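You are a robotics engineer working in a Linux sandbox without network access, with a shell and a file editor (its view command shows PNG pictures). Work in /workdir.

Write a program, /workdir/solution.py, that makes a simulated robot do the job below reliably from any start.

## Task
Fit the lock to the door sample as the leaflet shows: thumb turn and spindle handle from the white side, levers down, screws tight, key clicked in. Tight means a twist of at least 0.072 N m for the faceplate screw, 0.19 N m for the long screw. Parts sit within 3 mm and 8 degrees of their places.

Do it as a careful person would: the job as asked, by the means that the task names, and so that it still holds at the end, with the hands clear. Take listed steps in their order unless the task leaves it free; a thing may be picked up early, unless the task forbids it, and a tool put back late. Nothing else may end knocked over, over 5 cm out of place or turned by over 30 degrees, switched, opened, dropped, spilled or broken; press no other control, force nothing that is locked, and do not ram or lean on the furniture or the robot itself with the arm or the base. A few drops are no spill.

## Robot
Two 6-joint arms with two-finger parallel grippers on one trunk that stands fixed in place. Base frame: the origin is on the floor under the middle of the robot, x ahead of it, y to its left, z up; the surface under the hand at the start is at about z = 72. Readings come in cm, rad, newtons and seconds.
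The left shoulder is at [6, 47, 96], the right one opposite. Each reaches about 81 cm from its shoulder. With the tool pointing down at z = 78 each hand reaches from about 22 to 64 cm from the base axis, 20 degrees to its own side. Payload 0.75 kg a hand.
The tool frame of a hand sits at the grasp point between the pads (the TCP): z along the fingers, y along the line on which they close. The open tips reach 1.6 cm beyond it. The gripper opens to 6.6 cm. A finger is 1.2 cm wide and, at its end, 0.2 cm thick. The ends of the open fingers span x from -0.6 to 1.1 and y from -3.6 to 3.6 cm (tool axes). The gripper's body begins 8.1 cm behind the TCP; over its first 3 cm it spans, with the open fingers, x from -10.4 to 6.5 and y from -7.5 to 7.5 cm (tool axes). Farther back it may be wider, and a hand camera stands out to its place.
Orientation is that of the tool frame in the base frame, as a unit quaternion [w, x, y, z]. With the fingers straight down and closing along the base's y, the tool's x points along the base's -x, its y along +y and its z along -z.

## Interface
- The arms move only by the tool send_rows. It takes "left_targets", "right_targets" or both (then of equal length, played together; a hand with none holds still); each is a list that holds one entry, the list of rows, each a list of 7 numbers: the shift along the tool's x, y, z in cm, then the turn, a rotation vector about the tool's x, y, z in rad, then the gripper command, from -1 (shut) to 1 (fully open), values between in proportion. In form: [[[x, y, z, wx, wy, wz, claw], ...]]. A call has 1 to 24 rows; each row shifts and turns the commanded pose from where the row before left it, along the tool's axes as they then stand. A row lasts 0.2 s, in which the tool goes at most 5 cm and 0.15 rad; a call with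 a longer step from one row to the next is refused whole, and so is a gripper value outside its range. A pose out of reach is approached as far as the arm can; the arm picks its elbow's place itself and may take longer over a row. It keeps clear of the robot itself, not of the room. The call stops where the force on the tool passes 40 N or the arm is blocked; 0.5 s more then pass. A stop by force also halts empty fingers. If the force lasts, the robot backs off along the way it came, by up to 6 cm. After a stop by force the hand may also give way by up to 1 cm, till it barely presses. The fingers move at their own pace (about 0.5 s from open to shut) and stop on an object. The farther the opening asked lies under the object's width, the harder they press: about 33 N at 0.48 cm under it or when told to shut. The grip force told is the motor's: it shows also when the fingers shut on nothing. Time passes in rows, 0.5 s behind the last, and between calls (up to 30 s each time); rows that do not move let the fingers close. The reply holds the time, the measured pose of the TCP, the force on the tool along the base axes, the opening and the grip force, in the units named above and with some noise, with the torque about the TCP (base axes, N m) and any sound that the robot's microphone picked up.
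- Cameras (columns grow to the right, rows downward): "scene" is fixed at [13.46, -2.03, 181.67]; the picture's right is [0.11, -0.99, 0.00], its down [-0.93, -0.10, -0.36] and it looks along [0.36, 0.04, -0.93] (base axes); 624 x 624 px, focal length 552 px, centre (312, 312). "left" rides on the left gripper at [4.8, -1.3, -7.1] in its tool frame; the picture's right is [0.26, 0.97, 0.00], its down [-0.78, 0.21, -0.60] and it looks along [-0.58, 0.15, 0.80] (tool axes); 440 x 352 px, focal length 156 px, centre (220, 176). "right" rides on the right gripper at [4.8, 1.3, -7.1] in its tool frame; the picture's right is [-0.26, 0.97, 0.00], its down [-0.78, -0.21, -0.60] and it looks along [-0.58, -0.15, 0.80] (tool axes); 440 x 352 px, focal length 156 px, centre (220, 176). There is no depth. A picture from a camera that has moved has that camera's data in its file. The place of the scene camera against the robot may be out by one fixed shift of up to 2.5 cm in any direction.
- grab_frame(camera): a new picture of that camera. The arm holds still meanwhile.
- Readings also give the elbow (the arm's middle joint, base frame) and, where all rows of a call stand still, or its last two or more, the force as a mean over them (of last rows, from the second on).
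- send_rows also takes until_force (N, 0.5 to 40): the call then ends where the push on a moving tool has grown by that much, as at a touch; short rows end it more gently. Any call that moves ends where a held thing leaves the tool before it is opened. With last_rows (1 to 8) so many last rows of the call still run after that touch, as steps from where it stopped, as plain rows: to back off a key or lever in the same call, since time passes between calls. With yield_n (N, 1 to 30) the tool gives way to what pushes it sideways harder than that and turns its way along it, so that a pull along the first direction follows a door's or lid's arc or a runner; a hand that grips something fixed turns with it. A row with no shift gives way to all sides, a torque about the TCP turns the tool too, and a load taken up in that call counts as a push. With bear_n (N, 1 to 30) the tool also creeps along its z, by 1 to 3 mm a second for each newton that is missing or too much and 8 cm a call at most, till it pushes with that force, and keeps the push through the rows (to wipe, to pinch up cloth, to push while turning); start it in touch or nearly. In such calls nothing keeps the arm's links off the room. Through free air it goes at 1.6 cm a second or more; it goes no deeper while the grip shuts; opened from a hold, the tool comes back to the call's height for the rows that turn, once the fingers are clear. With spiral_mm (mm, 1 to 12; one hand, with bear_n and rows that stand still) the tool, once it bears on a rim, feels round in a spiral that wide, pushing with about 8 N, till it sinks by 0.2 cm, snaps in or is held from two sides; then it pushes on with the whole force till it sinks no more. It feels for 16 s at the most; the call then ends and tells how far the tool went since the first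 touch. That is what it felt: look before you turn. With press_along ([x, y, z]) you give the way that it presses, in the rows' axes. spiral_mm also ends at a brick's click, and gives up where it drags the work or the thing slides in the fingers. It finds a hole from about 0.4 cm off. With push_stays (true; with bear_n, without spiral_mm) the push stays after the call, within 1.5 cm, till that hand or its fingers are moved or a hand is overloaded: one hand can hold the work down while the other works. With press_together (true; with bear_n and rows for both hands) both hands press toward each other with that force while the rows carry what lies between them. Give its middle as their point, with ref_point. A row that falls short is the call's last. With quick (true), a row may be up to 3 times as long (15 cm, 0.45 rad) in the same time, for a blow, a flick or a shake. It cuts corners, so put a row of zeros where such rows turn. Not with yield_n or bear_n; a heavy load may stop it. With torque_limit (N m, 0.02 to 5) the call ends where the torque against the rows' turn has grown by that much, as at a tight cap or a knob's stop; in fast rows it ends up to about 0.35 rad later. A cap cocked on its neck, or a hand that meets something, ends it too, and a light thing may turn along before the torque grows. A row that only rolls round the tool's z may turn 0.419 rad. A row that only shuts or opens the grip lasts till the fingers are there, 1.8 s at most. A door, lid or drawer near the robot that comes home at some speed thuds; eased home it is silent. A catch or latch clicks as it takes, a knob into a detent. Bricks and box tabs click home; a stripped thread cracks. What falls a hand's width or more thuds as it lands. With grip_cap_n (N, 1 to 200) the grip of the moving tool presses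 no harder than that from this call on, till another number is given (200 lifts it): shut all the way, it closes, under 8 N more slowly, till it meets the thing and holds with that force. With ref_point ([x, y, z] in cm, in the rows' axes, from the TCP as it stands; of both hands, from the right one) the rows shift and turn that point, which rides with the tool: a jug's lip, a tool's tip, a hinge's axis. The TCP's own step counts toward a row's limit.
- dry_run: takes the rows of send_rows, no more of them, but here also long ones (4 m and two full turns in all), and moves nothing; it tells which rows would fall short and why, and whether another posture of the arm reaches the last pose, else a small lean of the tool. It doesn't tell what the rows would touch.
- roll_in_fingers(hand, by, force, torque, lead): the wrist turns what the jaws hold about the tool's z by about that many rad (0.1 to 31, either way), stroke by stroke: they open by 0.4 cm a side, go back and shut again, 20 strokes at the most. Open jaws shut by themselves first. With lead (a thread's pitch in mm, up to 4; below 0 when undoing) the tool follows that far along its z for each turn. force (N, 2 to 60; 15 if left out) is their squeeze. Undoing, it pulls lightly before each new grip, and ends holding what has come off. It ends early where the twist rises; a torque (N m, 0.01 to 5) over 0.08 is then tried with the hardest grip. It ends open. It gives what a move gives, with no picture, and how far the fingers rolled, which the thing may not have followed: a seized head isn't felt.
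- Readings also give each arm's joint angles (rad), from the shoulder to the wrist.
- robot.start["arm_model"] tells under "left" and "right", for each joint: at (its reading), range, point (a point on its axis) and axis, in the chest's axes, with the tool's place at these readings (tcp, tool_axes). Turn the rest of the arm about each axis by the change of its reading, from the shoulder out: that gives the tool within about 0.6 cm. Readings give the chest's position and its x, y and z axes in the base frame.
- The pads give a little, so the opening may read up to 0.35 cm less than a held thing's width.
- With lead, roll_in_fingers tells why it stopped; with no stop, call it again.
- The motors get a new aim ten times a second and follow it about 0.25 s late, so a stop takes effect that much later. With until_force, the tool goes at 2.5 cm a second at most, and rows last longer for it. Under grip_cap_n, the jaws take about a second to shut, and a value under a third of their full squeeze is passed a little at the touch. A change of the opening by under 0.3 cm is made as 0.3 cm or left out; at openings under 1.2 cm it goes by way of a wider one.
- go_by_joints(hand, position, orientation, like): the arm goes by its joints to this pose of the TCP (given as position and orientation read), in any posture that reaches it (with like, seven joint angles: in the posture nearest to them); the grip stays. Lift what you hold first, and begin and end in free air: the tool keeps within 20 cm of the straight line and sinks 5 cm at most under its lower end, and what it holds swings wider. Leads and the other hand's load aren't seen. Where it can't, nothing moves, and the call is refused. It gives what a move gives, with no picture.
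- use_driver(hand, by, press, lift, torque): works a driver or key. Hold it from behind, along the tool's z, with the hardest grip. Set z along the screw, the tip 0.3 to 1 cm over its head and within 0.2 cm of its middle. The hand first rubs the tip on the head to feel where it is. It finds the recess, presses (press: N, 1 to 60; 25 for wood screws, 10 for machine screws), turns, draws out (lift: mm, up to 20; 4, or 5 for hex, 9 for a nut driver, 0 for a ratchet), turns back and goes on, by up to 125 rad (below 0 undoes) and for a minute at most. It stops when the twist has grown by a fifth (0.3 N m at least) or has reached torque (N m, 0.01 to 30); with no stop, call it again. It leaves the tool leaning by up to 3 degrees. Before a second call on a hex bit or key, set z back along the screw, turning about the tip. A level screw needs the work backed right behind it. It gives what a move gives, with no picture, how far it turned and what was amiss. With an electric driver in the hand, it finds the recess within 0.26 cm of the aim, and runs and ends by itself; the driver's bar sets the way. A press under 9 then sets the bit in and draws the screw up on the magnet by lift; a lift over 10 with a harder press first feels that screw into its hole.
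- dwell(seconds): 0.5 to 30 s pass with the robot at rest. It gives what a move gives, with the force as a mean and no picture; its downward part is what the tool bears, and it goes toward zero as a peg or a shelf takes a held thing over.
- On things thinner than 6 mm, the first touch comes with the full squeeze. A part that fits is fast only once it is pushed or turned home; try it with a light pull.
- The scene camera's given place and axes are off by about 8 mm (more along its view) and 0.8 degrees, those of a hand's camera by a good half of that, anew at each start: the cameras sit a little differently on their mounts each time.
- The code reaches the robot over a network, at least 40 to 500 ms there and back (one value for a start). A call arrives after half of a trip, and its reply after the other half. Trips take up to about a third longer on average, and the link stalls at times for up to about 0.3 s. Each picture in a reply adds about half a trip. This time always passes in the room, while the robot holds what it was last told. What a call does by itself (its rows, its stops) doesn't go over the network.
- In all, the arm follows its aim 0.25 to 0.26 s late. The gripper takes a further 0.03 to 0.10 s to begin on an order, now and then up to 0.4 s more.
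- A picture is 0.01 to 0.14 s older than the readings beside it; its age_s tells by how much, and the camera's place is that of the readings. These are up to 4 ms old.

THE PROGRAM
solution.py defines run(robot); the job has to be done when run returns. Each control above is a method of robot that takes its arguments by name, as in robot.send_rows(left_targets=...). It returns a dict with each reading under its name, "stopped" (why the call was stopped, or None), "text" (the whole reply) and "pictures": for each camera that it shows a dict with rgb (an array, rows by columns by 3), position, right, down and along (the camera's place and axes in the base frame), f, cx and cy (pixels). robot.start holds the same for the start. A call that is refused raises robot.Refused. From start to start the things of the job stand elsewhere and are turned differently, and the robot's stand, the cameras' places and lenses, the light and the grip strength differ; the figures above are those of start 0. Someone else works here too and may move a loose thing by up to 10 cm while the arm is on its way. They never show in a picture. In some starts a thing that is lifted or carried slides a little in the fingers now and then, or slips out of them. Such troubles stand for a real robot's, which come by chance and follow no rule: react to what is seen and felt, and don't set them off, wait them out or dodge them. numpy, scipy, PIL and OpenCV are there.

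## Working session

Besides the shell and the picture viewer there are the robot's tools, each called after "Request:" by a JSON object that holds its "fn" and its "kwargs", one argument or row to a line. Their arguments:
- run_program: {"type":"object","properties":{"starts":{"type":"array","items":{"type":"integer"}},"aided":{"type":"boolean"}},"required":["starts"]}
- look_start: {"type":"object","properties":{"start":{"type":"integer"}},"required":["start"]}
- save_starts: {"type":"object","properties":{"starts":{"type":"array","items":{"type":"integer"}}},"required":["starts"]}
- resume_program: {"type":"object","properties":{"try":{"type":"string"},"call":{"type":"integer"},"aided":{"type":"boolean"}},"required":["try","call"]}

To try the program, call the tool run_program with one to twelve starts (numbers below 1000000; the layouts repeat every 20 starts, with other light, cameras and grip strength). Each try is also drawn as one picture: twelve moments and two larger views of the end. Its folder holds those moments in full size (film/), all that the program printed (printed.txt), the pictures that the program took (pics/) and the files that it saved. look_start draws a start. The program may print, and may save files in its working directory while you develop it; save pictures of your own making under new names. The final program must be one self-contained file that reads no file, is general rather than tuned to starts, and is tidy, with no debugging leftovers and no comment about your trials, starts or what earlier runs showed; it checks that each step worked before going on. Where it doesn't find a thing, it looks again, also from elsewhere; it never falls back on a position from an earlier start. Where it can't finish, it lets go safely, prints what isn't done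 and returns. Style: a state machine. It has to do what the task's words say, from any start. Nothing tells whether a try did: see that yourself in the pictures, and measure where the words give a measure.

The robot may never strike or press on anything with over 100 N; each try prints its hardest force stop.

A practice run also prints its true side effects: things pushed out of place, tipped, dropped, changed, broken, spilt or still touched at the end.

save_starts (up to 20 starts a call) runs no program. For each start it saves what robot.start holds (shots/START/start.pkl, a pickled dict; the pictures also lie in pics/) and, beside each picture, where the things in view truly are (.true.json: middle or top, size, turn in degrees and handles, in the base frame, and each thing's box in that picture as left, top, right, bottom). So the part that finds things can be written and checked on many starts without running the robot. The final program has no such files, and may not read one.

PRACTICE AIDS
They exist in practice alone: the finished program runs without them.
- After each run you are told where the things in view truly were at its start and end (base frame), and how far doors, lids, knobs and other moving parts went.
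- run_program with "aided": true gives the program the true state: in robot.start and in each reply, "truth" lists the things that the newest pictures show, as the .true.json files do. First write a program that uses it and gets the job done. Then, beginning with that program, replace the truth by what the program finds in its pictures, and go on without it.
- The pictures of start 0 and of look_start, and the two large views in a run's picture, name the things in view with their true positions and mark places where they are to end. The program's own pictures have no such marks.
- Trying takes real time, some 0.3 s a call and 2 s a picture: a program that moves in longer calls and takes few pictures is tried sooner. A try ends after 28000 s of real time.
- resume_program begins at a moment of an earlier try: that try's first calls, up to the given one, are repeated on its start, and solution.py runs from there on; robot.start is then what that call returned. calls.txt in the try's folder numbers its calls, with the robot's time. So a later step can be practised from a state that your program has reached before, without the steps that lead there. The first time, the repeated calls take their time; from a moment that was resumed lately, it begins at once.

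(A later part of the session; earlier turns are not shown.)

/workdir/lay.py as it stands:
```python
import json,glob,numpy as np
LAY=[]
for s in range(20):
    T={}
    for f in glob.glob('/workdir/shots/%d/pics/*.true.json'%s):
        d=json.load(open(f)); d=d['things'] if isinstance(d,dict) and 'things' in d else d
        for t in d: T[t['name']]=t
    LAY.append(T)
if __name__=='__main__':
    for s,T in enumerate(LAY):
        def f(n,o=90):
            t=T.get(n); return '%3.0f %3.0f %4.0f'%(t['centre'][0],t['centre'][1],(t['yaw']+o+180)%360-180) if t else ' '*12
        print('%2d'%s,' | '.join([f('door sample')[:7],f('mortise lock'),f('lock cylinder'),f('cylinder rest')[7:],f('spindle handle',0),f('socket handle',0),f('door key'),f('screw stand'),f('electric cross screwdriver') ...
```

```bash
cd /workdir && cat src/60_grasps.py src/70_job.py
```

```text
# ----------------------------------------------------------------------------
# Grasps: which to take, and how to change one by way of the other hand.
# ----------------------------------------------------------------------------

STANDOFF = 3.5
GRASP = np.dtype([("pose", float, (4, 4)), ("width", float), ("opening", float), ("cost", float), ("final", bool)])


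def pinches(point, normal, width, costs, depth=1.0, is_round=False, step=10, final=False):
    """Grasps all round a point, which lies so deep between the fingers. They close along the normal, or
    across it if it is a round bar's axis; `costs` tells for each angle by which they may come askew.
    A final grasp is one with which the part can be put in."""
    skews, angles, sides = (v.ravel() for v in np.meshgrid(list(costs), np.arange(0, 360, step), (1, -1)))
    frame = axes(normal, X if abs(normal[0]) < 0.9 else Y)
    z = (frame @ spin(2, angles * DEG) @ spin(1, -skews * DEG))[..., 0]
    y = sides[:, None] * unit(np.cross(normal, z) if is_round else normal - z * (z @ normal)[:, None])
    grasps = np.zeros(len(z), GRASP)
    grasps["pose"] = np.eye(4)
    grasps["pose"][:, :3, :3] = np.stack([np.cross(y, z), y, z], 2)
    grasps["pose"][:, :3, 3] = point - grasps["pose"][:, :3, :3] @ [FINGERTIP[0], 0, depth]
    grasps["width"], grasps["opening"], grasps["final"] = width, min(1.1 * width + 1.1, 6.6), final
    grasps["cost"] = [costs[skew] for skew in skews]
    return grasps


def askew(most, step, price, base=0.0):
    return {angle: base + price * abs(angle) for angle in range(-most, most + 1, step)}


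def leading(point, way, width, depth=1.0):
    """Final grasps that lead a part along a level way: square to it, from above and behind, the camera on top."""
    grasps = pinches(point, X, width, askew(8, 4, 0.15), depth, step=5, final=True)
    up, along = grasps["pose"][:, 2, 0], grasps["pose"][:, :3, 2]
    pitch = np.arctan2(-along[:, 2], along @ way) / DEG
    grasps["cost"] += 0.05 * np.abs(pitch - 35)
    return grasps[(up > 0) & (pitch > 18) & (pitch < 62)]


class Part(Thing):
    """A thing that the hands can take with these grasps, so heavy about its centre."""

    def __init__(self, scene, name, shape, grasps, weight=0.0, centre=(0, 0, 0)):
        super().__init__(scene, name, shape)
        self.weight, self.centre, self.taken = weight, centre, None
        grasps = np.concatenate(grasps)
        path = np.stack([grasps["pose"] @ pose(-back * Z) for back in (0, 1, 2, STANDOFF)])
        room = gaps(hands(path, grasps["opening"]), HAND_RADII, shape.solids).min(0)
        grasps["cost"] += 2 * np.maximum(0.5 - room, 0)
        self.grasps = grasps[room > 0.1]

    @property
    def bearer(self):
        return next((arm for arm in self.scene.arms if arm.load is self), None)

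    @property
    def held(self):
        """The grasp as it is now, in an array of one."""
        grasps = np.array([self.taken])
        grasps["pose"] = inverse(self.local)
        change = difference(grasps["pose"][0], self.taken["pose"])
        grasps["final"] &= np.linalg.norm(change[:3]) < 1.2 and np.linalg.norm(change[3:]) < 22 * DEG
        return grasps


def rate(arm, part, grasps, places, least=0.0):
    """For each grasp: how well the arm can follow the part through these places and draw back from
    the last, and the postures for that."""
    poses = grasps["pose"]
    joints = arm.solve(np.stack([*(where @ poses for where in places), places[-1] @ poses @ pose(-STANDOFF * Z)], 1))
    valid = (leeway(joints).min(-1) > 0.02) & (np.nan_to_num(np.abs(np.diff(joints, axis=-2))).max((-1, -2)) < 1.2)
    gap = np.full(valid.shape, -1.0)
    if valid.any():
        openings = grasps["opening"][np.nonzero(valid)[1], None]
        gap[valid] = arm.clearance(joints[valid], [part], openings, laden=False, alone=True).min(-1)
    merit = np.where(gap > least, ease(joints).min(-1) + 2 * np.minimum(gap, 0.5) + 0.5 * np.minimum(gap, 2), -np.inf)
    return merit.max(0) - grasps["cost"], joints[merit.argmax(0), np.arange(len(grasps))]


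def best_of(merits, count):
    order = np.argsort(-merits)[:count]
    return order[np.isfinite(merits[order])]


def concord(these, those):
    """For each pair of grasps, how well two hands can hold a part by them at once."""
    angle = np.arccos(np.clip(these["pose"][:, :3, 2] @ those["pose"][:, :3, 2].T, -1, 1)) / DEG
    room, others = np.zeros(angle.shape), hands(those["pose"], those["opening"])
    for row, hand, apart in zip(room, hands(these["pose"], these["opening"]), angle > 85):
        distances = (cdist(others[apart].reshape(-1, 3), hand) - HAND_RADII).min(1)
        row[apart] = (distances.reshape(-1, len(HAND_RADII)) - HAND_RADII).min(1)
    return np.where(room > 0.7, np.minimum(room, 2.5) - 0.02 * np.abs(angle - 120), -np.inf)


def meeting(part, giver, held, grasp):
    """Postures in which one hand shows the part and the other stands before it, with both cameras
    looking down if it can be; and their merit."""
    rng, count, taker = np.random.default_rng(0), 5000, giver.other
    places = np.tile(np.eye(4), (count, 1, 1))
    places[:, :3, :3] = Rotation.from_quat(rng.normal(size=(count, 4))).as_matrix()
    middles = rng.uniform((37, -12, 94), (48, 12, 110), (count, 3))
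    places[:, :3, 3] = middles - places[:, :3, :3] @ (held["pose"][:3, 3] + grasp["pose"][:3, 3]) / 2
    merit, choices = -0.04 * (middles[:, 2] - 94), []
    for arm, tools in ((giver, places[:, None] @ held["pose"]),
                       (taker, places[:, None] @ grasp["pose"] @ [np.eye(4), pose(-STANDOFF * Z)])):
        joints = arm.solve(tools)
        merits = np.where(leeway(joints).min(-1) > 0.08, ease(joints).min(-1), -np.inf)
        choices.append(joints[merits.argmax(0), np.arange(count)])
        merit += merits.max(0) + 3 * np.minimum(-(tools[:, 0] @ arm.camera.local)[:, 2, 2], 0.75)
    for i in best_of(merit, 40):
        showing, taking = choices[0][i, 0], choices[1][i]
        (first, radii), (second, _) = (giver.balls(showing, held["opening"], False),
                                       taker.balls(taking[0], grasp["opening"], False))
        balls = part.shape.balls(places[i])
        if min(giver.clearance(showing, [part], laden=False, alone=True),
               taker.clearance(taking, [part], laden=False, alone=True).min(),
               gaps(balls[:, :3], balls[:, 3], part.scene.solids([part]))) > 2.5 \
                and (cdist(first, second) - radii - radii[:, None]).min() > 0.6:
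            return merit[i], showing, taking[1]
    return -np.inf, None, None


def relay(part, bearer, starts, start_merits, arm, end_merits):
    """The best row of grasps, hand after hand, from one of the starts to a good one of the arm."""
    first, last = best_of(start_merits, 80), best_of(end_merits, 20)
    if not len(first) or not len(last):
        return None
    starts, ends = starts[first], part.grasps[last]
    if bearer is not arm:
        merit = start_merits[first, None] + concord(starts, ends) + end_merits[last]
        rows = [(merit.flat[k], [starts[k // len(ends)], ends[k % len(ends)]]) for k in best_of(merit.ravel(), 10)]
    else:
        before = start_merits[first, None] + concord(starts, part.grasps)
        after = end_merits[last, None] + concord(ends, part.grasps)
        merit = before.max(0) + after.max(0) - part.grasps["cost"]
        rows = [(merit[k], [starts[before[:, k].argmax()], part.grasps[k], ends[after[:, k].argmax()]])
                for k in best_of(merit, 40)[::2]]
    arms = [bearer, bearer.other]
    merits = np.array([merit + sum(meeting(part, *step)[0] for step in zip(arms, row, row[1:])) for merit, row in rows])
    return next((rows[k][1] for k in best_of(merits, 1)), None)


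class Course:
    """The straight way by which a part goes home. Seats and way are in the frame of the parent;
    the part's tip comes to the hole when it is `entry` short of its seat."""

    def __init__(self, part, parent, seats, way, tip, entry, hover=2.5):
        self.part, self.parent, self.seats, self.seat = part, parent, seats, seats[0]
        self.along, self.tip, self.entry, self.hover = way, np.array(tip, float), entry, entry + hover

    @property
    def way(self):
        return self.parent.pose[:3, :3] @ self.along

    @property
    def frame(self):
        return axes(self.way, X)

    def place(self, short, seat=None):
        return self.parent.pose @ pose(-short * self.along) @ (self.seat if seat is None else seat)

    def tool(self, short, aside=(0, 0)):
        return shifted(self.place(short) @ inverse(self.part.local), self.frame[:, :2] @ aside)

    def miss(self):
        """Where the tip is against its seat: across the way in two directions, and along it."""
        return (place(self.part.pose, self.tip) - place(self.place(0), self.tip)) @ self.frame

    @property
    def short(self):
        return -self.miss()[2]

    def rate(self, arm, grasps, least=0.0):
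        """For each grasp the merit of the best seat, that seat's number, and the posture before it."""
        final = grasps["final"]
        merits, joints = np.full((len(self.seats), len(grasps)), -np.inf), np.zeros((len(self.seats), len(grasps), 5, 6))
        for i, seat in enumerate(self.seats):
            places = [self.place(short, seat) for short in (self.hover, self.entry, self.entry / 2, 0)]
            merits[i, final], joints[i, final] = rate(arm, self.part, grasps[final], places, least)
        best = merits.argmax(0)
        return merits.max(0), best, joints[best, np.arange(len(grasps)), 0]


# ----------------------------------------------------------------------------
# The things on the bench, and the skills that the steps are made of.
# ----------------------------------------------------------------------------

def lying(where, shift, angle):
    """Doubt about a thing that stands on the bench, in its own axes."""
    return doubt([shift, shift, 0.03], [0.1, 0.1, angle], where[:3, :3].T)


def spun(where, count=18):
    return [where @ pose(rotation=turn(Z * 2 * np.pi * i / count)) for i in range(count)]


class Bench:
    def __init__(self, robot):
        self.robot, self.scene = robot, Scene()
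        scene = self.scene
        self.left, self.right = Arm(robot, scene, "left"), Arm(robot, scene, "right")
        self.door = Part(scene, "door sample", door_shape(),
                         [pinches((x, 0, DOOR_TOP - 1.6), Y, 3.94, {0: 0}) for x in (-10, -6, -2)])
        self.lock = Part(scene, "lock", lock_shape(),
                         [pinches((-0.385, 0, 1.15), X, 3.53, askew(16, 8, 0.2), 0.9, step=5, final=True)], 4.0, (0, 0, -3))
        self.cylinder = Part(scene, "cylinder", cylinder_shape(),
                             [leading((0, 4.8, 0), -Y, 3.1), pinches((0, 4.8, 0), X, 3.1, askew(36, 12, 0.15, 1)),
                              *(pinches((-0.84, y, 0), X, 3.2, askew(42, 14, 0.1, 0.5), 0.8, step=15) for y in (-1.9, 1.7))], 1.0)
        self.key = Part(scene, "key", key_shape(),
                        [leading((0, -1.8, 0), Y, 2.55), pinches((0, -1.8, 0), X, 2.55, askew(24, 12, 0.15, 0.5)),
                         pinches((0, -0.15, 0), Y, 5.4, askew(20, 10, 0.15, 2), 0.9, step=15),
                         *(pinches((0, y, 0), Z, 0.22, {0: 0.5}, 1.1, step=15) for y in (0.9, 1.6))])
        tilts = {0: 0.5, -10: 0, -16: 0.5, -22: 1}
        grasps = np.concatenate([pinches((0, 0, z), Z, 4.3, tilts, 0.9, True, 9, final=True) for z in (14, 15.5)])
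        poses = grasps["pose"]
        grasps["cost"] += 0.2 * poses[:, 2, 3] + 5 * np.abs(poses[:, :2, 1]).min(1) + 1.5 * (poses[:, 2, 0] < 0)
        self.driver = Part(scene, "driver", driver_shape(), [grasps], 3.0, (0, 0, 15))
        grasps = pinches((0, 0, -0.1), Z, 0.8, {0: 2, -15: 1, -30: 0, -38: 0.4, -46: 0.8}, 1.25, True, 15, final=True)
        grasps["cost"] += 1.5 * (grasps["pose"][:, 2, 0] > 0)
        self.screws = [Part(scene, name, screw_shape(length), [grasps])
                       for name, length in (("near screw", 2.4), ("far screw", 2.4), ("long screw", 5.8))]
        grasps = [leading((0, NECK - BEND, -BEND), -Y, 1.65, 1.6),
                  *(pinches((0, NECK, z), Z, 1.7, askew(30, 15, 0.04, cost + depth), depth, True, 15)
                    for z, cost in ((-2.6, 0), (-5.5, 0.3), (-8.5, 1)) for depth in (0.4, 0.95))]
        self.spindle = Part(scene, "spindle handle", handle_shape(True), grasps, 1.5, (0, 2.8, -3.5))
        self.socket = Part(scene, "socket handle", handle_shape(False), grasps, 1.3, (0, 4, -4))
        self.stand = Thing(scene, "screw stand", block_shape((-2, -6, -4.5), (2, 6, 0)))
        self.block = Thing(scene, "tool block", block_shape((-3.5, -5.25, 0), (3.5, 5.25, 7)))
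        self.rests = {
            self.lock: (Thing(scene, "holder", block_shape((-5, -3, 0), (5, 3, 4))), 8.3),
            self.cylinder: (Thing(scene, "rest", rest_shape([(-3.5, -3.7), (2.5, 4.3)], [(-2.5, -2.2), (-0.8, 2.2)])), 2.5),
            self.key: (Thing(scene, "rest", rest_shape([(-2, -2.7), (2, 2.3)], [(-0.8, -2.6), (0.8, -0.5)])), 2.4),
            self.driver: (self.block, 0.6)}
        self.fingers = Thing(scene, "fingers", Shape())
        for arm in scene.arms:
            self.check_camera(arm, robot.start["pictures"][arm.name])

    # Looking

    def check_camera(self, arm, data):
        """The fingers show how the camera sits on the hand."""
        self.fingers.shape = finger_shape(arm.opening)
        self.fingers.reset(arm.tool, np.eye(4), doubt(0.005, 0.02))
        return self.scene.sight({arm: Picture(data, arm.camera.pose)}, self.fingers)

    def see(self, arms, *things):
        """Takes a picture with each of the arms; tells whether they show the last of the things."""
        views = {arm: arm.look() for arm in arms}
        return [self.scene.sight(views, thing) for thing in things][-1]

    def watch(self, arm, points, direction, distance):
        arm.travel(arm.vantage(np.asarray(points), direction, distance))

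    def park(self, arm):
        aside = pose((34, -40 * arm.sense, 108), axes(-Z, -X))
        arm.travel(arm.nearest(aside, np.array([0.3, 0.3, 1.3, 0, 1.5, 0.3])))

    def nearer(self, thing):
        return min(self.scene.arms, key=lambda arm: np.linalg.norm(thing.pose[:3, 3] - arm.shoulder[:3, 3]))

    def note(self, thing, where, shift, angle):
        """Takes a thing to stand at a pose, together with what it rests on or bears."""
        thing.reset(None, where, lying(where, shift, angle))
        thing.known = True
        if thing in self.rests and where[2, 2] > 0.99 and abs(where[2, 3] - BENCH - self.rests[thing][1]) < 0.2:
            rest, height = self.rests[thing]
            rest.reset(thing, pose(-height * Z), lying(np.eye(4), 0.1, 1))
            rest.known = True
        if thing is self.stand:
            for screw, y, z in zip(self.screws, (4, 0, -4), (1.45, 1.45, 1.75)):
                if not screw.known or screw.parent is thing:
                    screw.reset(thing, pose((0, y, z)), doubt(0.02, [0.5, 0.5, 0]))
                    screw.known = True

    def examine(self, thing):
        """Has a close look at a thing from the side of the nearer arm."""
        things = [self.stand, thing] if thing.parent is self.stand else [thing]
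        arm, points = self.nearer(thing), things[0].outline()
        toward = unit((points.mean(0) - arm.shoulder[:3, 3]) * [1, 1, 0])
        self.watch(arm, points, toward - (0.5 if thing is self.driver else 1.3) * Z, 7 + 0.5 * np.ptp(points, axis=0).max())
        if not self.see([arm], *things):
            raise Trouble(f"the {thing.name} is not where it was")

    # Taking and letting go

    def take(self, arm, part, grasp, standoff):
        """Goes to the standoff, looks, closes in and shuts the fingers on a part."""
        giver = part.bearer
        arm.grip(grasp["opening"])
        arm.travel(standoff)
        for back in (1.8, 0.0):
            if not self.see([arm] if giver is None else [arm, giver], part):
                raise Trouble(f"the {part.name} is not where it was")
            arm.line(part.pose @ grasp["pose"] @ pose(-back * Z))
        arm.settle(part.pose @ grasp["pose"], doubt(0.12, 1.5), tries=4)
        if not -min(0.5, 0.6 * grasp["width"]) < arm.grip(0) - grasp["width"] < 0.6:
            arm.grip(grasp["opening"])
            arm.back_off()
            raise Trouble(f"the fingers missed the {part.name}")
        if part in self.rests and self.rests[part][0].parent is part:
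            self.rests[part][0].hand_to(None)
        part.hand_to(arm.tool)
        arm.load, hand = part, inverse(part.local)
        lever = -place(hand, FINGERTIP)
        part.loosen(doubt([0.06, 0.12, 0.06], 3, hand[:3, :3], lever))
        part.play = doubt([0.25, 0.05, 0.25], [6, 8, 6], hand[:3, :3], lever)
        if giver is not None:
            giver.load = None
            giver.grip(part.taken["opening"])
            giver.back_off()
        part.taken = grasp

    def check_hold(self, arm, eyes=(), marks=()):
        """Sees how the load lies in the hand now, and where the marks are."""
        part = arm.load
        if not self.see([arm, *eyes], *marks, part) or arm.opening < max(part.taken["width"] - 0.6, 0.08):
            raise Trouble(f"the {part.name} has slipped")

    def let_go(self, arm, parent=None):
        part = arm.load
        arm.relax()
        part.hand_to(parent)
        part.play, arm.load = None, None
        arm.grip(part.taken["opening"])
        arm.back_off()

    def pick(self, part, arm, end_merits, lift):
        """Takes a part up, if it can be with a grasp that suits its end, else with one that leads there."""
        places = [shifted(part.pose, lift * Z), part.pose]
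        rated = {hand: rate(hand, part, part.grasps, places) for hand in (arm, arm.other)}
        hand, choice = arm, best_of(rated[arm][0] + end_merits, 1)
        if not len(choice):
            for hand in (arm.other, arm):
                row = relay(part, hand, part.grasps, rated[hand][0], arm, end_merits)
                if row is not None:
                    choice = np.flatnonzero(part.grasps == row[0])
                    break
            else:
                raise Trouble(f"the hands find no way to take the {part.name}")
        self.take(hand, part, part.grasps[choice[0]], rated[hand][1][choice[0], -1])
        hand.line(shifted(hand.tool.pose, lift * Z), free=False)
        self.check_hold(hand)

    def hand_over(self, part, arm, end_merits):
        giver = part.bearer
        row = relay(part, giver, part.held, np.zeros(1), arm, end_merits)
        if row is None:
            raise Trouble(f"the hands find no way to turn the {part.name} round")
        _, showing, standoff = meeting(part, giver, *row[:2])
        self.park(giver.other)
        giver.travel(showing, pace=3)
        self.take(giver.other, part, row[1], standoff)
        self.check_hold(giver.other, [giver])

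    def fetch(self, arm, course, lift, tilt=180):
        """Gets the part into the arm's hand and brings it before its seat."""
        part = course.part
        if part.bearer is None:
            self.examine(part)
        end_merits = course.rate(arm, part.grasps)[0]
        if part.bearer is None:
            self.pick(part, arm, end_merits, lift)
        for _ in range(5):
            merit, seat, posture = course.rate(arm, part.held, least=-0.2)
            if part.bearer is arm and np.isfinite(merit[0]):
                course.seat = course.seats[seat[0]]
                self.park(arm.other)
                return arm.travel(posture[0], pace=3, tilt=tilt)
            self.hand_over(part, arm, end_merits)
        raise Trouble(f"the {part.name} does not come to lie right in the hand")
```

```bash
cd /workdir && cat src/80_steps.py; echo ------; cat hooks.py; echo ------; cat e0.py; echo -----; cat e1.py e2.py mk.py; echo ----; cat ld.py fs.py
```

```text
# ----------------------------------------------------------------------------
# The steps of the leaflet.
# ----------------------------------------------------------------------------

class Job(Bench):
    def door_points(self, xs=(-12, 0, 12), zs=(12, DOOR_TOP)):
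        return place(self.door.pose, [(x, y, z) for x in xs for y in (-2, 2) for z in zs])

    def gauge_door(self):
        """Both arms look at the door from their side, which also shows them their own errors."""
        for arm in self.scene.arms:
            for direction, distance in (((0.3, 0.6 * arm.sense, -0.7), 22), ((0.1, 0.9 * arm.sense, -0.3), 20)):
                self.watch(arm, self.door_points(), direction, distance)
                if not self.see([arm], self.door):
                    raise Trouble("the door sample is not where it was")
            self.park(arm)

    def shift_door(self, shift):
        door, arm = self.door, self.nearer(self.door)
        merits, joints = rate(arm, door, door.grasps, [shifted(door.pose, 2.5 * shift), door.pose])
        for choice in best_of(merits, 1):
            self.take(arm, door, door.grasps[choice], joints[choice, -1])
            door.play = None
            arm.haul(shifted(arm.tool.pose, shift), 25, force=4)
            arm.rest()
            self.let_go(arm)
            self.note(door, pose(np.r_[door.pose[:2, 3], BENCH], turn(Z * heading(door.pose))), 0.4, 3)
            self.park(arm)
            return self.gauge_door()
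        raise Trouble("the hands find no way to shift the door sample")

    def draw_door(self):
        """Draws the door sample nearer if its far end is at the limit of an arm's reach."""
        far = place(self.door.pose, PILOT_X * X)
        beyond = max(np.linalg.norm((far - arm.shoulder[:3, 3])[:2]) for arm in self.scene.arms) - 74.5
        if beyond > 1:
            self.shift_door(-X * min(1.3 * beyond, 4.1))

    # Putting in

    def oversee(self, course, distance):
        """Has the free arm watch the part and its hole, if it can."""
        eye, way = course.part.bearer.other, course.way
        direction = (0.45, 0.7 * eye.sense, -0.5) if way[2] < -0.5 else (0.8, 0.3 * way[1], -0.5)
        balls = course.part.shape.balls(course.place(course.entry + 1))[:, :3]
        hole = place(course.place(course.entry), course.tip)
        near = balls[np.linalg.norm(balls - hole, axis=1) < 0.8 * distance]
        try:
            self.watch(eye, np.vstack([near[::len(near) // 8 + 1], hole + np.outer((-2, 0, 0, 2), X)]), direction, distance)
        except Trouble:
            return []
        return [eye]

    def glance(self, course, eyes):
        """The hand that bears the part, and those that watch, see how it stands to the door."""
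        marks = [self.door] * (course.parent.parent is self.door) + [course.parent]
        if self.lock.parent is self.door and course.way[2] < -0.5 and self.door in marks:
            marks.insert(1, self.lock)
        self.check_hold(course.part.bearer, eyes, marks)

    def enter(self, course, eyes, beyond):
        """Creeps up to the hole, time and again, until the tip goes in. Where a good aim fails, it aims aside."""
        arm = course.part.bearer
        aims = [(0, 0), (0, 0), (0, 0.07), (0, -0.07), (0.07, 0), (-0.07, 0), (0, 0.14), (0, -0.14)]
        self.glance(course, eyes)
        for _ in range(16):
            aside = aims[0]
            arm.line(course.tool(course.entry + 1, aside))
            self.glance(course, eyes)
            for short in (0.6, 0.25):
                arm.follow(arm.track([course.tool(course.entry + short, aside)]))
            arm.follow(arm.track([course.tool(course.entry - beyond, aside)]), pace=0.06, free=False)
            if course.short < course.entry - 0.55 * beyond:
                return
            if np.linalg.norm(course.miss()[:2] - aside) < 0.09:
                aims.append(aims.pop(0))
            arm.lean(course.tool(course.entry + 0.3, aside), np.zeros(3))
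        raise Trouble(f"the {course.part.name} does not go in")

    def stir(self, course, radius, force):
        """Leans the part on what stops it, leads it twice round its way and rocks it about that."""
        arm, tools = course.part.bearer, []
        axis = pose(place(course.part.pose, course.tip), course.frame)
        for share in np.linspace(0, 1, 25)[1:]:
            size, angle = radius * np.sin(np.pi * share) ** 0.5, 4 * np.pi * share
            step = pose((size * np.cos(angle), size * np.sin(angle), 0.15), turn(Z * size * 0.2 * np.sin(1.5 * angle)))
            tools.append(axis @ step @ inverse(axis) @ arm.tool.pose)
        arm.target = arm.joints
        arm.follow(arm.track(tools), pace=0.6, force=force * course.way, free=False)

    def slide(self, course, near, limit=5.0, longest=0.8):
        """Slides a part that has gone in on to within `near` of its seat."""
        arm, stride, force, radii = course.part.bearer, 0.3, 0.5, [0.25, 0.18, 0.25, 0.18, 0.12]
        while course.short > near:
            before = course.short
            arm.lean(course.tool(before - stride), force * course.way)
            gain = before - course.short
            if gain < 0.08 and force >= limit:
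                if not radii:
                    raise Trouble(f"the {course.part.name} sticks")
                self.stir(course, radii.pop(), 0.5 * limit)
                force = 0.5 * limit
            force = np.clip(force + np.clip(1.5 - 2 * gain / stride, -1, 1.5), 0, limit)
            stride = np.clip(1.3 * gain + 0.1, 0.1, min(longest, course.short + 0.2))

    def press(self, course, forces, backed=False):
        """Pushes a part home by growing forces, the other hand pushing back if asked; ends at a click."""
        arm, back = course.part.bearer, course.part.bearer.other.tool.pose
        for force in forces:
            if backed:
                arm.other.lean(back, (2 - force) * course.way)
            if "click" in arm.lean(course.tool(course.short - 0.1), force * course.way):
                return True
        return False

    def fit_lock(self):
        arm, lock = self.left, self.lock
        course = Course(lock, self.door, [pose(DOOR_TOP * Z)], -Z, (0, 0, -7.4), 7.1, hover=3.5)
        self.fetch(arm, course, lift=6, tilt=20)
        eyes = self.oversee(course, 17)
        self.enter(course, eyes, 0.6)
        self.slide(course, 0.5, longest=1.2)
        self.let_go(arm, self.door)
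        self.door.shape = door_shape(lock_in=True)
        lock.reset(self.door, course.seat, doubt([0.08, 0.06, 0.05], [0.5, 0.1, 0.2]))

    def set_screw(self, screw, x, proud):
        arm, length = self.right, screw.shape.length
        course = Course(screw, self.door, spun(pose((x, 0, DOOR_TOP + proud + 0.2))), -Z, -length * Z, length - proud - 0.2, hover=2)
        self.fetch(arm, course, lift=length - 0.5, tilt=60)
        eyes = self.oversee(course, 11)
        self.enter(course, eyes, 0.4)
        arm.haul(course.tool(0), 1.5, stride=0.6)
        self.let_go(arm, self.door)
        screw.reset(self.door, pose((x, 0, DOOR_TOP + proud)), doubt([0.05, 0.05, 0.2], [1, 1, 0]))
        if not self.see([arm, *eyes], self.door, screw):
            raise Trouble(f"the {screw.name} does not stand in its hole")

    def drive(self, screw):
        arm = self.right
        course = Course(self.driver, screw, spun(np.eye(4)), -Z, (0, 0, 0), 0, hover=3)
        self.fetch(arm, course, lift=8, tilt=25)
        eyes = self.oversee(course, 12)
        for height in (1, 0.25):
            self.glance(course, eyes)
            arm.line(course.tool(height))
        arm.settle(course.tool(0.25), doubt([0.05, 0.05, 0.15], [1.2, 1.2, 10], lever=arm.tool.pose[:3, 3] - self.driver.pose[:3, 3]))
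        clicked = self.press(course, (0, 4, 8, 12) + (15,) * 8)
        arm.relax()
        arm.line(course.tool(2.5), free=False)
        screw.reset(self.door, pose((*screw.local[:2, 3], DOOR_TOP + 0.4)), doubt([0.05, 0.05, 0.2], [1, 1, 0]))
        self.see([arm, *eyes], self.door, screw)
        if not clicked:
            raise Trouble(f"the {screw.name} is not tight")

    def stow_driver(self):
        arm = self.right
        course = Course(self.driver, self.block, [pose(0.6 * Z)], -Z, (0, 0, 0), 6.4)
        self.fetch(arm, course, lift=8, tilt=25)
        self.enter(course, [], 0.6)
        self.slide(course, 0.2, longest=1.2)
        self.let_go(arm)

    def fit_cylinder(self):
        arm = self.left
        course = Course(self.cylinder, self.door, [pose((CYLINDER_X, 0, HOLE_HEIGHT))], -Y, (-0.8, -3.1, 0), 6.02)
        self.fetch(arm, course, lift=3)
        eyes = self.oversee(course, 14)
        self.enter(course, eyes, 0.55)
        self.slide(course, 0.6)
        self.press(course, (2, 4, 6, 8))
        self.let_go(arm, self.door)
        self.see([arm, *eyes], self.door, self.cylinder)

    def fit_spindle(self):
        arm = self.left
        course = Course(self.spindle, self.door, [pose((SPINDLE_X, PLATE_FACE, HOLE_HEIGHT))], -Y, -SPINDLE * Y, SPINDLE)
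        self.fetch(arm, course, lift=6)
        eyes = self.oversee(course, 14)
        self.enter(course, eyes, 0.55)
        self.slide(course, 1.2)
        self.press(course, (2, 4, 6, 8, 10))
        self.let_go(arm, self.door)
        self.see([arm, *eyes], self.door, self.spindle)

    def fit_socket(self):
        arm = self.right
        course = Course(self.socket, self.spindle, [pose(-2 * PLATE_FACE * Y, turn(np.pi * Z))], Y, (0, 0, 0), 1.76)
        self.fetch(arm, course, lift=6)
        eyes = self.oversee(course, 12)
        self.enter(course, eyes, 0.5)
        return course

    def fit_key(self):
        arm = self.right
        course = Course(self.key, self.cylinder, [pose(-3.1 * Y)], Y, 2.6 * Y, 2.6)
        self.fetch(arm, course, lift=3)
        eyes = self.oversee(course, 10)
        self.enter(course, eyes, 0.5)
        return course
------


# ---------------- development hooks ----------------
import pickle, io, os, time, traceback, base64
np.set_printoptions(precision=2, suppress=True, linewidth=170)
DEV = dict(fits=[], calls=0, clock=0, truth={}, shots=[], log=[], pics=[], verbose=False)


class Counted:
    def __init__(s, robot): s._r = robot; s.start = robot.start; s.Refused = robot.Refused
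    def __getattr__(s, n):
        f = getattr(s._r, n)
        def g(**k):
            r = f(**k); DEV['calls'] += 1; DEV['clock'] = r.get('clock', DEV.get('clock'))
            for t in r.get('truth') or []: DEV['truth'][t['name']] = t
            if r.get('truth'): DEV['last'] = r['truth']
            if n != 'grab_frame':
                extra = [l for l in r['text'].split('\n') if not l.startswith(('left_', 'right_', 'clock', 'chest', 'truth', 'stops so far', 'left joints allow', 'right joints allow'))]
                if extra: print('  [%d] %s' % (DEV['calls'], ' | '.join(extra)[:400]))
            return r
        return g


class Pk(pickle.Pickler):
    def persistent_id(s, o):
        if isinstance(o, Counted): return 'robot'
        if isinstance(o, type) and globals().get(o.__name__) is o and o.__module__ == __name__: return o.__name__
    def reducer_override(s, o):
        if type(o).__module__ == __name__ and not isinstance(o, type) and hasattr(o, '__dict__') and not callable(o):
            return object.__new__, (type(o),), o.__dict__
        return NotImplemented


def unpickle(data, robot=None):
    u = pickle.Unpickler(io.BytesIO(data)); u.persistent_load = lambda n: robot if n == 'robot' else globals()[n]
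    return u.load()


def checkpoint(job, name):
    with open('ck_%s.pkl' % name, 'wb') as f: Pk(f).dump(dict(job=job, calls=DEV['calls'], truth=DEV['truth']))
    print('== %s  call %d  t=%s  cpu %.0f' % (name, DEV['calls'], DEV.get('clock'), time.process_time()))


def fmt(step): return '[%s | %s]' % (' '.join('%.2f' % v for v in step[:3]), ' '.join('%.1f' % v for v in np.degrees(step[3:])))


def draw(picture, shape, where, solids, label):
    S = Sighting(picture, shape, where, solids); H, W = picture.free.shape; px = S.pixels
    box = (0, 0, W, H) if len(px) < 3 else (max(0, int(px[:, 0].min()) - 20), max(0, int(px[:, 1].min()) - 20), min(W, int(px[:, 0].max()) + 20), min(H, int(px[:, 1].max()) + 20))
    s = min(440 / (box[2] - box[0]), 330 / (box[3] - box[1]))
    im = cv2.resize(picture.rgb.astype(np.uint8)[box[1]:box[3], box[0]:box[2]], None, fx=s, fy=s, interpolation=cv2.INTER_CUBIC)
    if len(px) >= 3:
        o, c = S.measure(2)
        for (u, v), oo, cc in zip(px, o, c):
            cv2.circle(im, (int(((u - box[0] + .5) * s - .5) * 8), int(((v - box[1] + .5) * s - .5) * 8)), 6, (0, 255, 0) if abs(oo) < .8 and cc > .4 else (255, 0, 255), -1, cv2.LINE_AA, 3)
    cv2.putText(im, label, (3, 14), 0, .45, (0, 0, 0), 3); cv2.putText(im, label, (3, 14), 0, .45, (255, 255, 0), 1)
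    return im


_fit, _sight = Scene.fit, Scene.sight
def _kept_fit(self, views, thing, *a):
    r = _fit(self, views, thing, *a); DEV['fits'].append(r); return r
def _logged_sight(self, views, thing):
    DEV['fits'] = []; guess = thing.pose; solids = [self.solids(without=[thing]) + arm.other.solids() for arm in views]; tools = [arm.tool.pose for arm in views]
    seen = _sight(self, views, thing); F = DEV['fits']
    wide = len(F) > 1 and F[1][0].support > F[0][0].support + .07; fit, _, spread = F[int(wide)]
    step = fit.steps(guess); n = len(DEV['shots']); chi = np.sqrt(step @ np.linalg.solve(spread, step))
    if DEV.get('fitlog', True) or wide or not seen or chi > 5:
        print('  fit%d c%d %s %s %.2f/%.0f %s chi %.1f%s%s' % (n, DEV['calls'], ''.join(arm.name[0] for arm in views), thing.name, fit.support, fit.extent, fmt(step[:6]), chi, ' SHIFT(%.2f)' % F[0][0].support if wide else '', '' if seen else ' UNSEEN'))
    os.makedirs('fits', exist_ok=True)
    for i, (arm, picture) in enumerate(views.items()):
        cv2.imwrite('fits/%03d.jpg' % (n + i), draw(picture, thing.shape, fit.poses[i], solids[i], '%d %s %s %.2f' % (n + i, arm.name[0], thing.name, fit.support))[:, :, ::-1], [1, 90]); DEV['shots'].append(n + i)
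        DEV['pics'].append(dict(n=n + i, group=n, f=picture.f, rgb=cv2.imencode('.png', picture.rgb.astype(np.uint8))[1] if DEV.get('keep', True) else None, free=np.packbits(picture.free), camera=picture.camera.copy(), name=thing.name, guess=guess, spread=spread, pose=fit.poses[i], support=fit.support, solids=solids[i], arm=arm.name, tool=tools[i]))
    return seen
Scene.fit, Scene.sight = _kept_fit, _logged_sight


def snap(arm, name):
    cv2.imwrite('%s.png' % name, arm.look().rgb.astype(np.uint8)[:, :, ::-1])


def true_pose(name):
    T = DEV['truth']; t = T[name]; c = np.array(t['centre'], float); R = turn(Z * (t['yaw'] + 90) * DEG)
    if name == 'lock cylinder':
        R = turn(Z * (T['cylinder rest']['yaw'] + 90) * DEG); return pose(c + R @ [.5, -1.3, 0], R)
    if name == 'door key': return pose(c + R @ [0, .15, 0], R)
    if name == 'spindle handle': return pose(c, turn(Z * t['yaw'] * DEG) @ turn(-Y * np.pi / 2)) @ pose((0, 1, 4.95))
    if name == 'socket handle': return pose(c, turn(Z * (t['yaw'] + 180) * DEG) @ turn(Y * np.pi / 2)) @ pose((0, -2.8, 4.95))
    c[2] = {'mortise lock': 80.3, 'electric cross screwdriver': 72.6, 'screw stand': 76.5}.get(name, 72)
    return pose(c, R)


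def run(robot):
    robot = Counted(robot)
    for t in robot.start.get('truth') or []: DEV['truth'][t['name']] = t
    try:
        if RESUME:
            saved = unpickle(base64.b64decode(RESUME), robot); job = saved['job']; DEV['calls'] = saved['calls']; DEV['truth'] = saved['truth']; reshape(job)
        else:
            job = Job(robot)
        develop(job)
    except Exception:
        print('\n'.join(l[:150] for l in traceback.format_exc().split('\n') if l.strip(' ~^') and not l.startswith('    '))[-900:])
    finally:
        pickle.dump(DEV['pics'], open('fits.pkl', 'wb')); pickle.dump(DEV['log'], open('log.pkl', 'wb'))
        print('cpu %.0f' % time.process_time())


_follow = Arm.follow
def _logged_follow(self, targets, *a, **k):
    before = self.joints; r = _follow(self, targets, *a, **k)
    if DEV['verbose']:
        f = lambda v: ' '.join('%5.1f' % x for x in v * 1e3)
        print('   c%d want %s | got %s | lag %s' % (DEV['calls'], f(self.target - before), f(self.joints - before), f(self.aim - self.joints)))
    return r
Arm.follow = _logged_follow
------
NAMES = {'door': 'door sample', 'lock': 'mortise lock', 'cylinder': 'lock cylinder', 'key': 'door key', 'driver': 'electric cross screwdriver', 'stand': 'screw stand', 'spindle': 'spindle handle', 'socket': 'socket handle'}
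def survey(job):
    for arm in job.scene.arms:
        g = -arm.sense
        for p in ([40, 20 * g, 106], [46, 36 * g, 106]):
            arm.follow([arm.nearest(pose(p, axes(-Z, -X)), arm.joints)]); arm.look()
    if 'cylinder rest' not in DEV['truth']:
        a = job.left; c = DEV['truth']['lock cylinder']['centre']; job.watch(a, [c], (1, -.2, -1.3), 20); a.look(); job.park(a)
    for a, n in NAMES.items(): job.note(getattr(job, a), true_pose(n), .3, 2)
    job.gauge_door()

def T(*words):
    return [(t['centre'], t['yaw'], t.get('tilt')) for t in DEV['last'] if any(w in t['name'] for w in words)]

def zoom(arm, point, name, r=40):
    p = arm.look(); u, v = p.project(np.asarray(point))[0].astype(int); u, v = np.clip(u, r, 440 - r), np.clip(v, r, 352 - r)
    im = cv2.resize(p.rgb[v - r:v + r, u - r:u + r].astype(np.uint8), (400, 400), interpolation=cv2.INTER_CUBIC)
    cv2.imwrite('%s.png' % name, im[:, :, ::-1])

def reshape(job):
    class R: start = {**job.robot.start, 'pictures': {a.name: a.lens for a in job.scene.arms}}
    keep = dict(DEV); sight, Scene.sight = Scene.sight, lambda *a: None; new = Job(R); Scene.sight = sight
    for a, b in zip(job.scene.frames, new.scene.frames):
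        if isinstance(a, Thing):
            for k in ('shape', 'grasps', 'weight', 'centre'):
                if hasattr(b, k): setattr(a, k, getattr(b, k))
    for k, v in new.__dict__.items(): job.__dict__.setdefault(k, v)
    job.door.shape = door_shape(job.lock.parent is job.door)

def logged(cls, name, after):
    f = getattr(cls, name)
    def g(self, *a, **k):
        r = f(self, *a, **k); t = after(self, r, *a, **k)
        if t: print(t)
        return r
    setattr(cls, name, g)

def desc(tool):
    a = tool[:3, 2]; return '%.0f/%.0f%s' % (np.degrees(np.arctan2(a[1], a[0])), np.degrees(np.arcsin(-a[2])), 'u' if tool[2, 0] > 0 else 'd')

logged(Arm, 'haul', lambda s, r, *a, **k: ' haul left %.2f' % r)
logged(Bench, 'take', lambda s, r, arm, part, grasp, q: ' took %s %s w%.2f %s q%s' % (arm.name[0], part.name, arm.opening, desc(arm.tool.pose), arm.joints.round(1)))
_follow2 = Arm.follow
def _f2(self, targets, pace=4.0, **k):
    before = DEV['course'].miss() if pace < .1 else None; r = _follow2(self, targets, pace, **k)
    if pace < .1: c = DEV['course']; print(' enter', before + [0, 0, c.entry], c.miss() + [0, 0, c.entry], desc(self.tool.pose))
    return r
Arm.follow = _f2
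logged(Course, '__init__', lambda s, r, *a, **k: DEV.update(course=s))
logged(Job, 'stir', lambda s, r, c, *a: ' stirred %s -> %s' % (a[0], c.miss()))
def quiet(arm, *words):
    arm.look(); return T(*words)
_lean2 = Arm.lean
def _l2(self, goal, force):
    r = _lean2(self, goal, force)
    if DEV.get('course') and self.load is DEV['course'].part:
        m = DEV['course'].miss(); DEV.setdefault('trail', []).append('%.2f@%.0f(%.0f,%.0f)' % (-m[2], np.linalg.norm(force), 10 * m[0], 10 * m[1]))
    return r
Arm.lean = _l2
def trailed(name):
    f = getattr(Job, name)
    def g(self, course, *a, **k):
        DEV['trail'] = []
        try: return f(self, course, *a, **k)
        finally: print(' ' + name, ' '.join(DEV['trail']))
    setattr(Job, name, g)
trailed('slide'); trailed('press')
def stage(job, name, *words):
    print(T(*words)); job.park(job.left); job.park(job.right); checkpoint(job, name)
def _tr(self, *a):
    Exception.__init__(self, *a); print(' TROUBLE c%d' % DEV['calls'], *a)
Trouble.__init__ = _tr
_oversee = Job.oversee
def _ov(self, course, distance):
    r = _oversee(self, course, distance)
    if not r: checkpoint(self, 'blind%d' % DEV['calls'])
    return r
Job.oversee = _ov
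-----
def develop(job):
    DEV["fitlog"] = False; lock = job.lock; lock.reset(job.door, pose(DOOR_TOP * Z), doubt([0.08, 0.06, 0.05], [0.5, 0.1, 0.2]))
    for s, x in zip(job.screws, (-PILOT_X, PILOT_X)): job.set_screw(s, x, 0.9); print(T('faceplate'))
    stage(job, 'screws')
    for s in job.screws[:2]: job.drive(s); print(T('faceplate'))
    job.stow_driver(); stage(job, 'driven', 'electric')
def develop(job):
    job.fit_spindle(); print(T('spindle', 'door s')); job.park(job.left); job.park(job.right); checkpoint(job, 'spindle')
import sys,glob,base64,pickle,re
# mk.py [exp.py] [runs/NNN/ck_name.pkl]  -> solution.py ; no args -> final build
src=''.join(open(f).read() for f in sorted(glob.glob('/workdir/src/*.py')))
if len(sys.argv)>1:
    res='None'
    if len(sys.argv)>2:
        d=open(sys.argv[2],'rb').read(); res=repr(base64.b64encode(d).decode())
        run,name=re.match(r'(.*)/ck_(.*)\.pkl',sys.argv[2]).groups()
        print([l for l in open(run+'/printed.txt') if l.startswith('== '+name+' ')])
    src+=open('/workdir/hooks.py').read()+'\n\n'+open('/workdir/e0.py').read()+open(sys.argv[1]).read()+'\nRESUME='+res+'\n'
compile(src,'solution.py','exec'); open('/workdir/solution.py','w').write(src)
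----
import glob,sys
exec(''.join(open(f).read() for f in sorted(glob.glob('/workdir/src/*.py')))+open('/workdir/hooks.py').read(),globals())
def load_ck(p): return unpickle(open(p,'rb').read())['job']
import sys,glob,cv2
from sheet import sheet
run=glob.glob('runs/%03d*'%int(sys.argv[1].split('_')[0])+('start'+sys.argv[1].split('_')[1] if '_' in sys.argv[1] else ''))[0]; ims=[]
for a in sys.argv[2:]:
    if a.replace('-','').isdigit():
        r=[int(x) for x in a.split('-')]; ims+=[run+'/fits/%03d.jpg'%i for i in range(r[0],r[-1]+1)]
    else: ims+=sorted(glob.glob(run+'/'+a))
sheet([cv2.imread(f)[:,:,::-1] for f in ims],min(3,len(ims)))
```

```bash
cd /workdir; cat t_p.py
```

```text
from dev import *
from lay import LAY
for f in ('src/60_grasps.py','src/70_job.py'): exec(compile(open(f).read(),f,'exec'))
class R:
    def __init__(s,n): s.start=pickle.load(open('shots/%d/start.pkl'%n,'rb'))
def tp(T,name):
    t = T[name]; c = np.array(t['centre'], float); R = turn(Z * (t['yaw'] + 90) * DEG)
    if name == 'lock cylinder':
        R = turn(Z * (T['cylinder rest']['yaw'] + 90 if 'cylinder rest' in T else YAW) * DEG); return pose(c + R @ [.5, -1.3, 0], R)
    if name == 'door key': return pose(c + R @ [0, .15, 0], R)
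    if name == 'spindle handle': return pose(c, turn(Z * t['yaw'] * DEG) @ turn(-Y * np.pi / 2)) @ pose((0, 1, 4.95))
    if name == 'socket handle': return pose(c, turn(Z * (t['yaw'] + 180) * DEG) @ turn(Y * np.pi / 2)) @ pose((0, -2.8, 4.95))
    c[2] = {'mortise lock': 80.3, 'electric cross screwdriver': 72.6, 'screw stand': 76.5}.get(name, 72)
    return pose(c, R)
NAMES = {'door': 'door sample', 'lock': 'mortise lock', 'cylinder': 'lock cylinder', 'key': 'door key', 'driver': 'electric cross screwdriver', 'stand': 'screw stand', 'spindle': 'spindle handle', 'socket': 'socket handle'}
YAW=-25
def desc(where,g):
    a=(where@g)[:3,2]; return '%4.0f/%2.0f%s'%(np.degrees(np.arctan2(a[1],a[0])),np.degrees(np.arcsin(-a[2])),'u' if (where@g)[2,0]>0 else 'd')
if __name__=='__main__':
  for n in (map(int,sys.argv[1:]) if sys.argv[1:] else range(20)):
    t0=time.time(); b=Bench(R(n)); T=dict(LAY[n]); T.setdefault('door sample',dict(centre=[57,5,0],yaw=-90))
    for a,nm in NAMES.items():
        if nm in T: b.note(getattr(b,a),tp(T,nm),.3,2)
    d=b.door; far=place(d.pose,(PILOT_X,0,0)); ex=max(np.hypot(*(far-a.shoulder[:3,3])[:2]) for a in b.scene.arms)-74.5
    if ex>1: d.local=shifted(d.local,-X*min(4.2,ex/.78))
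    out=['%2d %2.0f %2.0f'%(n,*d.pose[:2,3])]
    C=[(b.left,Course(b.lock,d,[pose((0,0,DOOR_TOP))],-Z,(0,0,-7.4),7.1),6),
       (b.right,Course(b.screws[1],d,spun(pose((PILOT_X,0,DOOR_TOP+1.2))),-Z,(0,0,-2.4),1.2),2.5),
       (b.right,Course(b.driver,d,spun(pose((PILOT_X,0,DOOR_TOP))),-Z,(0,0,0),.9),8),
       (b.left,Course(b.cylinder,d,[pose((CYLINDER_X,0,HOLE_HEIGHT))],-Y,(-.8,-3.1,0),6.02),3),
       (b.right,Course(b.key,d,[pose((CYLINDER_X,-3.6,HOLE_HEIGHT))],Y,(0,2.6,0),2.1),3),
       (b.left,Course(b.spindle,d,[pose((SPINDLE_X,PLATE_FACE,HOLE_HEIGHT))],-Y,(0,-7.6,0),7.6),5),
       (b.right,Course(b.socket,d,[pose((SPINDLE_X,-PLATE_FACE,HOLE_HEIGHT),turn(Z*np.pi))],Y,(0,0,0),1.76),5)]
    for arm,c,lift in C:
        p=c.part
        if not p.known: out.append('?'*18); continue
        e=c.rate(arm,p.grasps)[0]; r=rate(arm,p,p.grasps,[shifted(p.pose,lift*Z),p.pose])[0]; k=best_of(r+e,1)
        if len(k): k=k[0]; out.append('%s %3.1f %3.1f'%(desc(p.pose,p.grasps[k]['pose']),r[k],e[k]))
        else:
            row=relay(p,arm,p.grasps,r,arm,e)
            out.append('NONE %d %d'%(np.isfinite(r).sum(),np.isfinite(e).sum()) if row is None else 'R'+desc(p.pose,row[0]['pose'])+' '+'/'.join('%.1f'%g['width'] if p not in (b.spindle,b.socket) else '%.0f'%place(g['pose'],[.35,0,.4])[2] for g in row)+desc(c.place(0),row[2]['pose']))
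    print('|'.join(out),'%.0fs'%(time.time()-t0))
  print([len(p.grasps) for p in (b.door,b.lock,b.cylinder,b.key,b.driver,b.screws[0],b.spindle,b.socket)])
```

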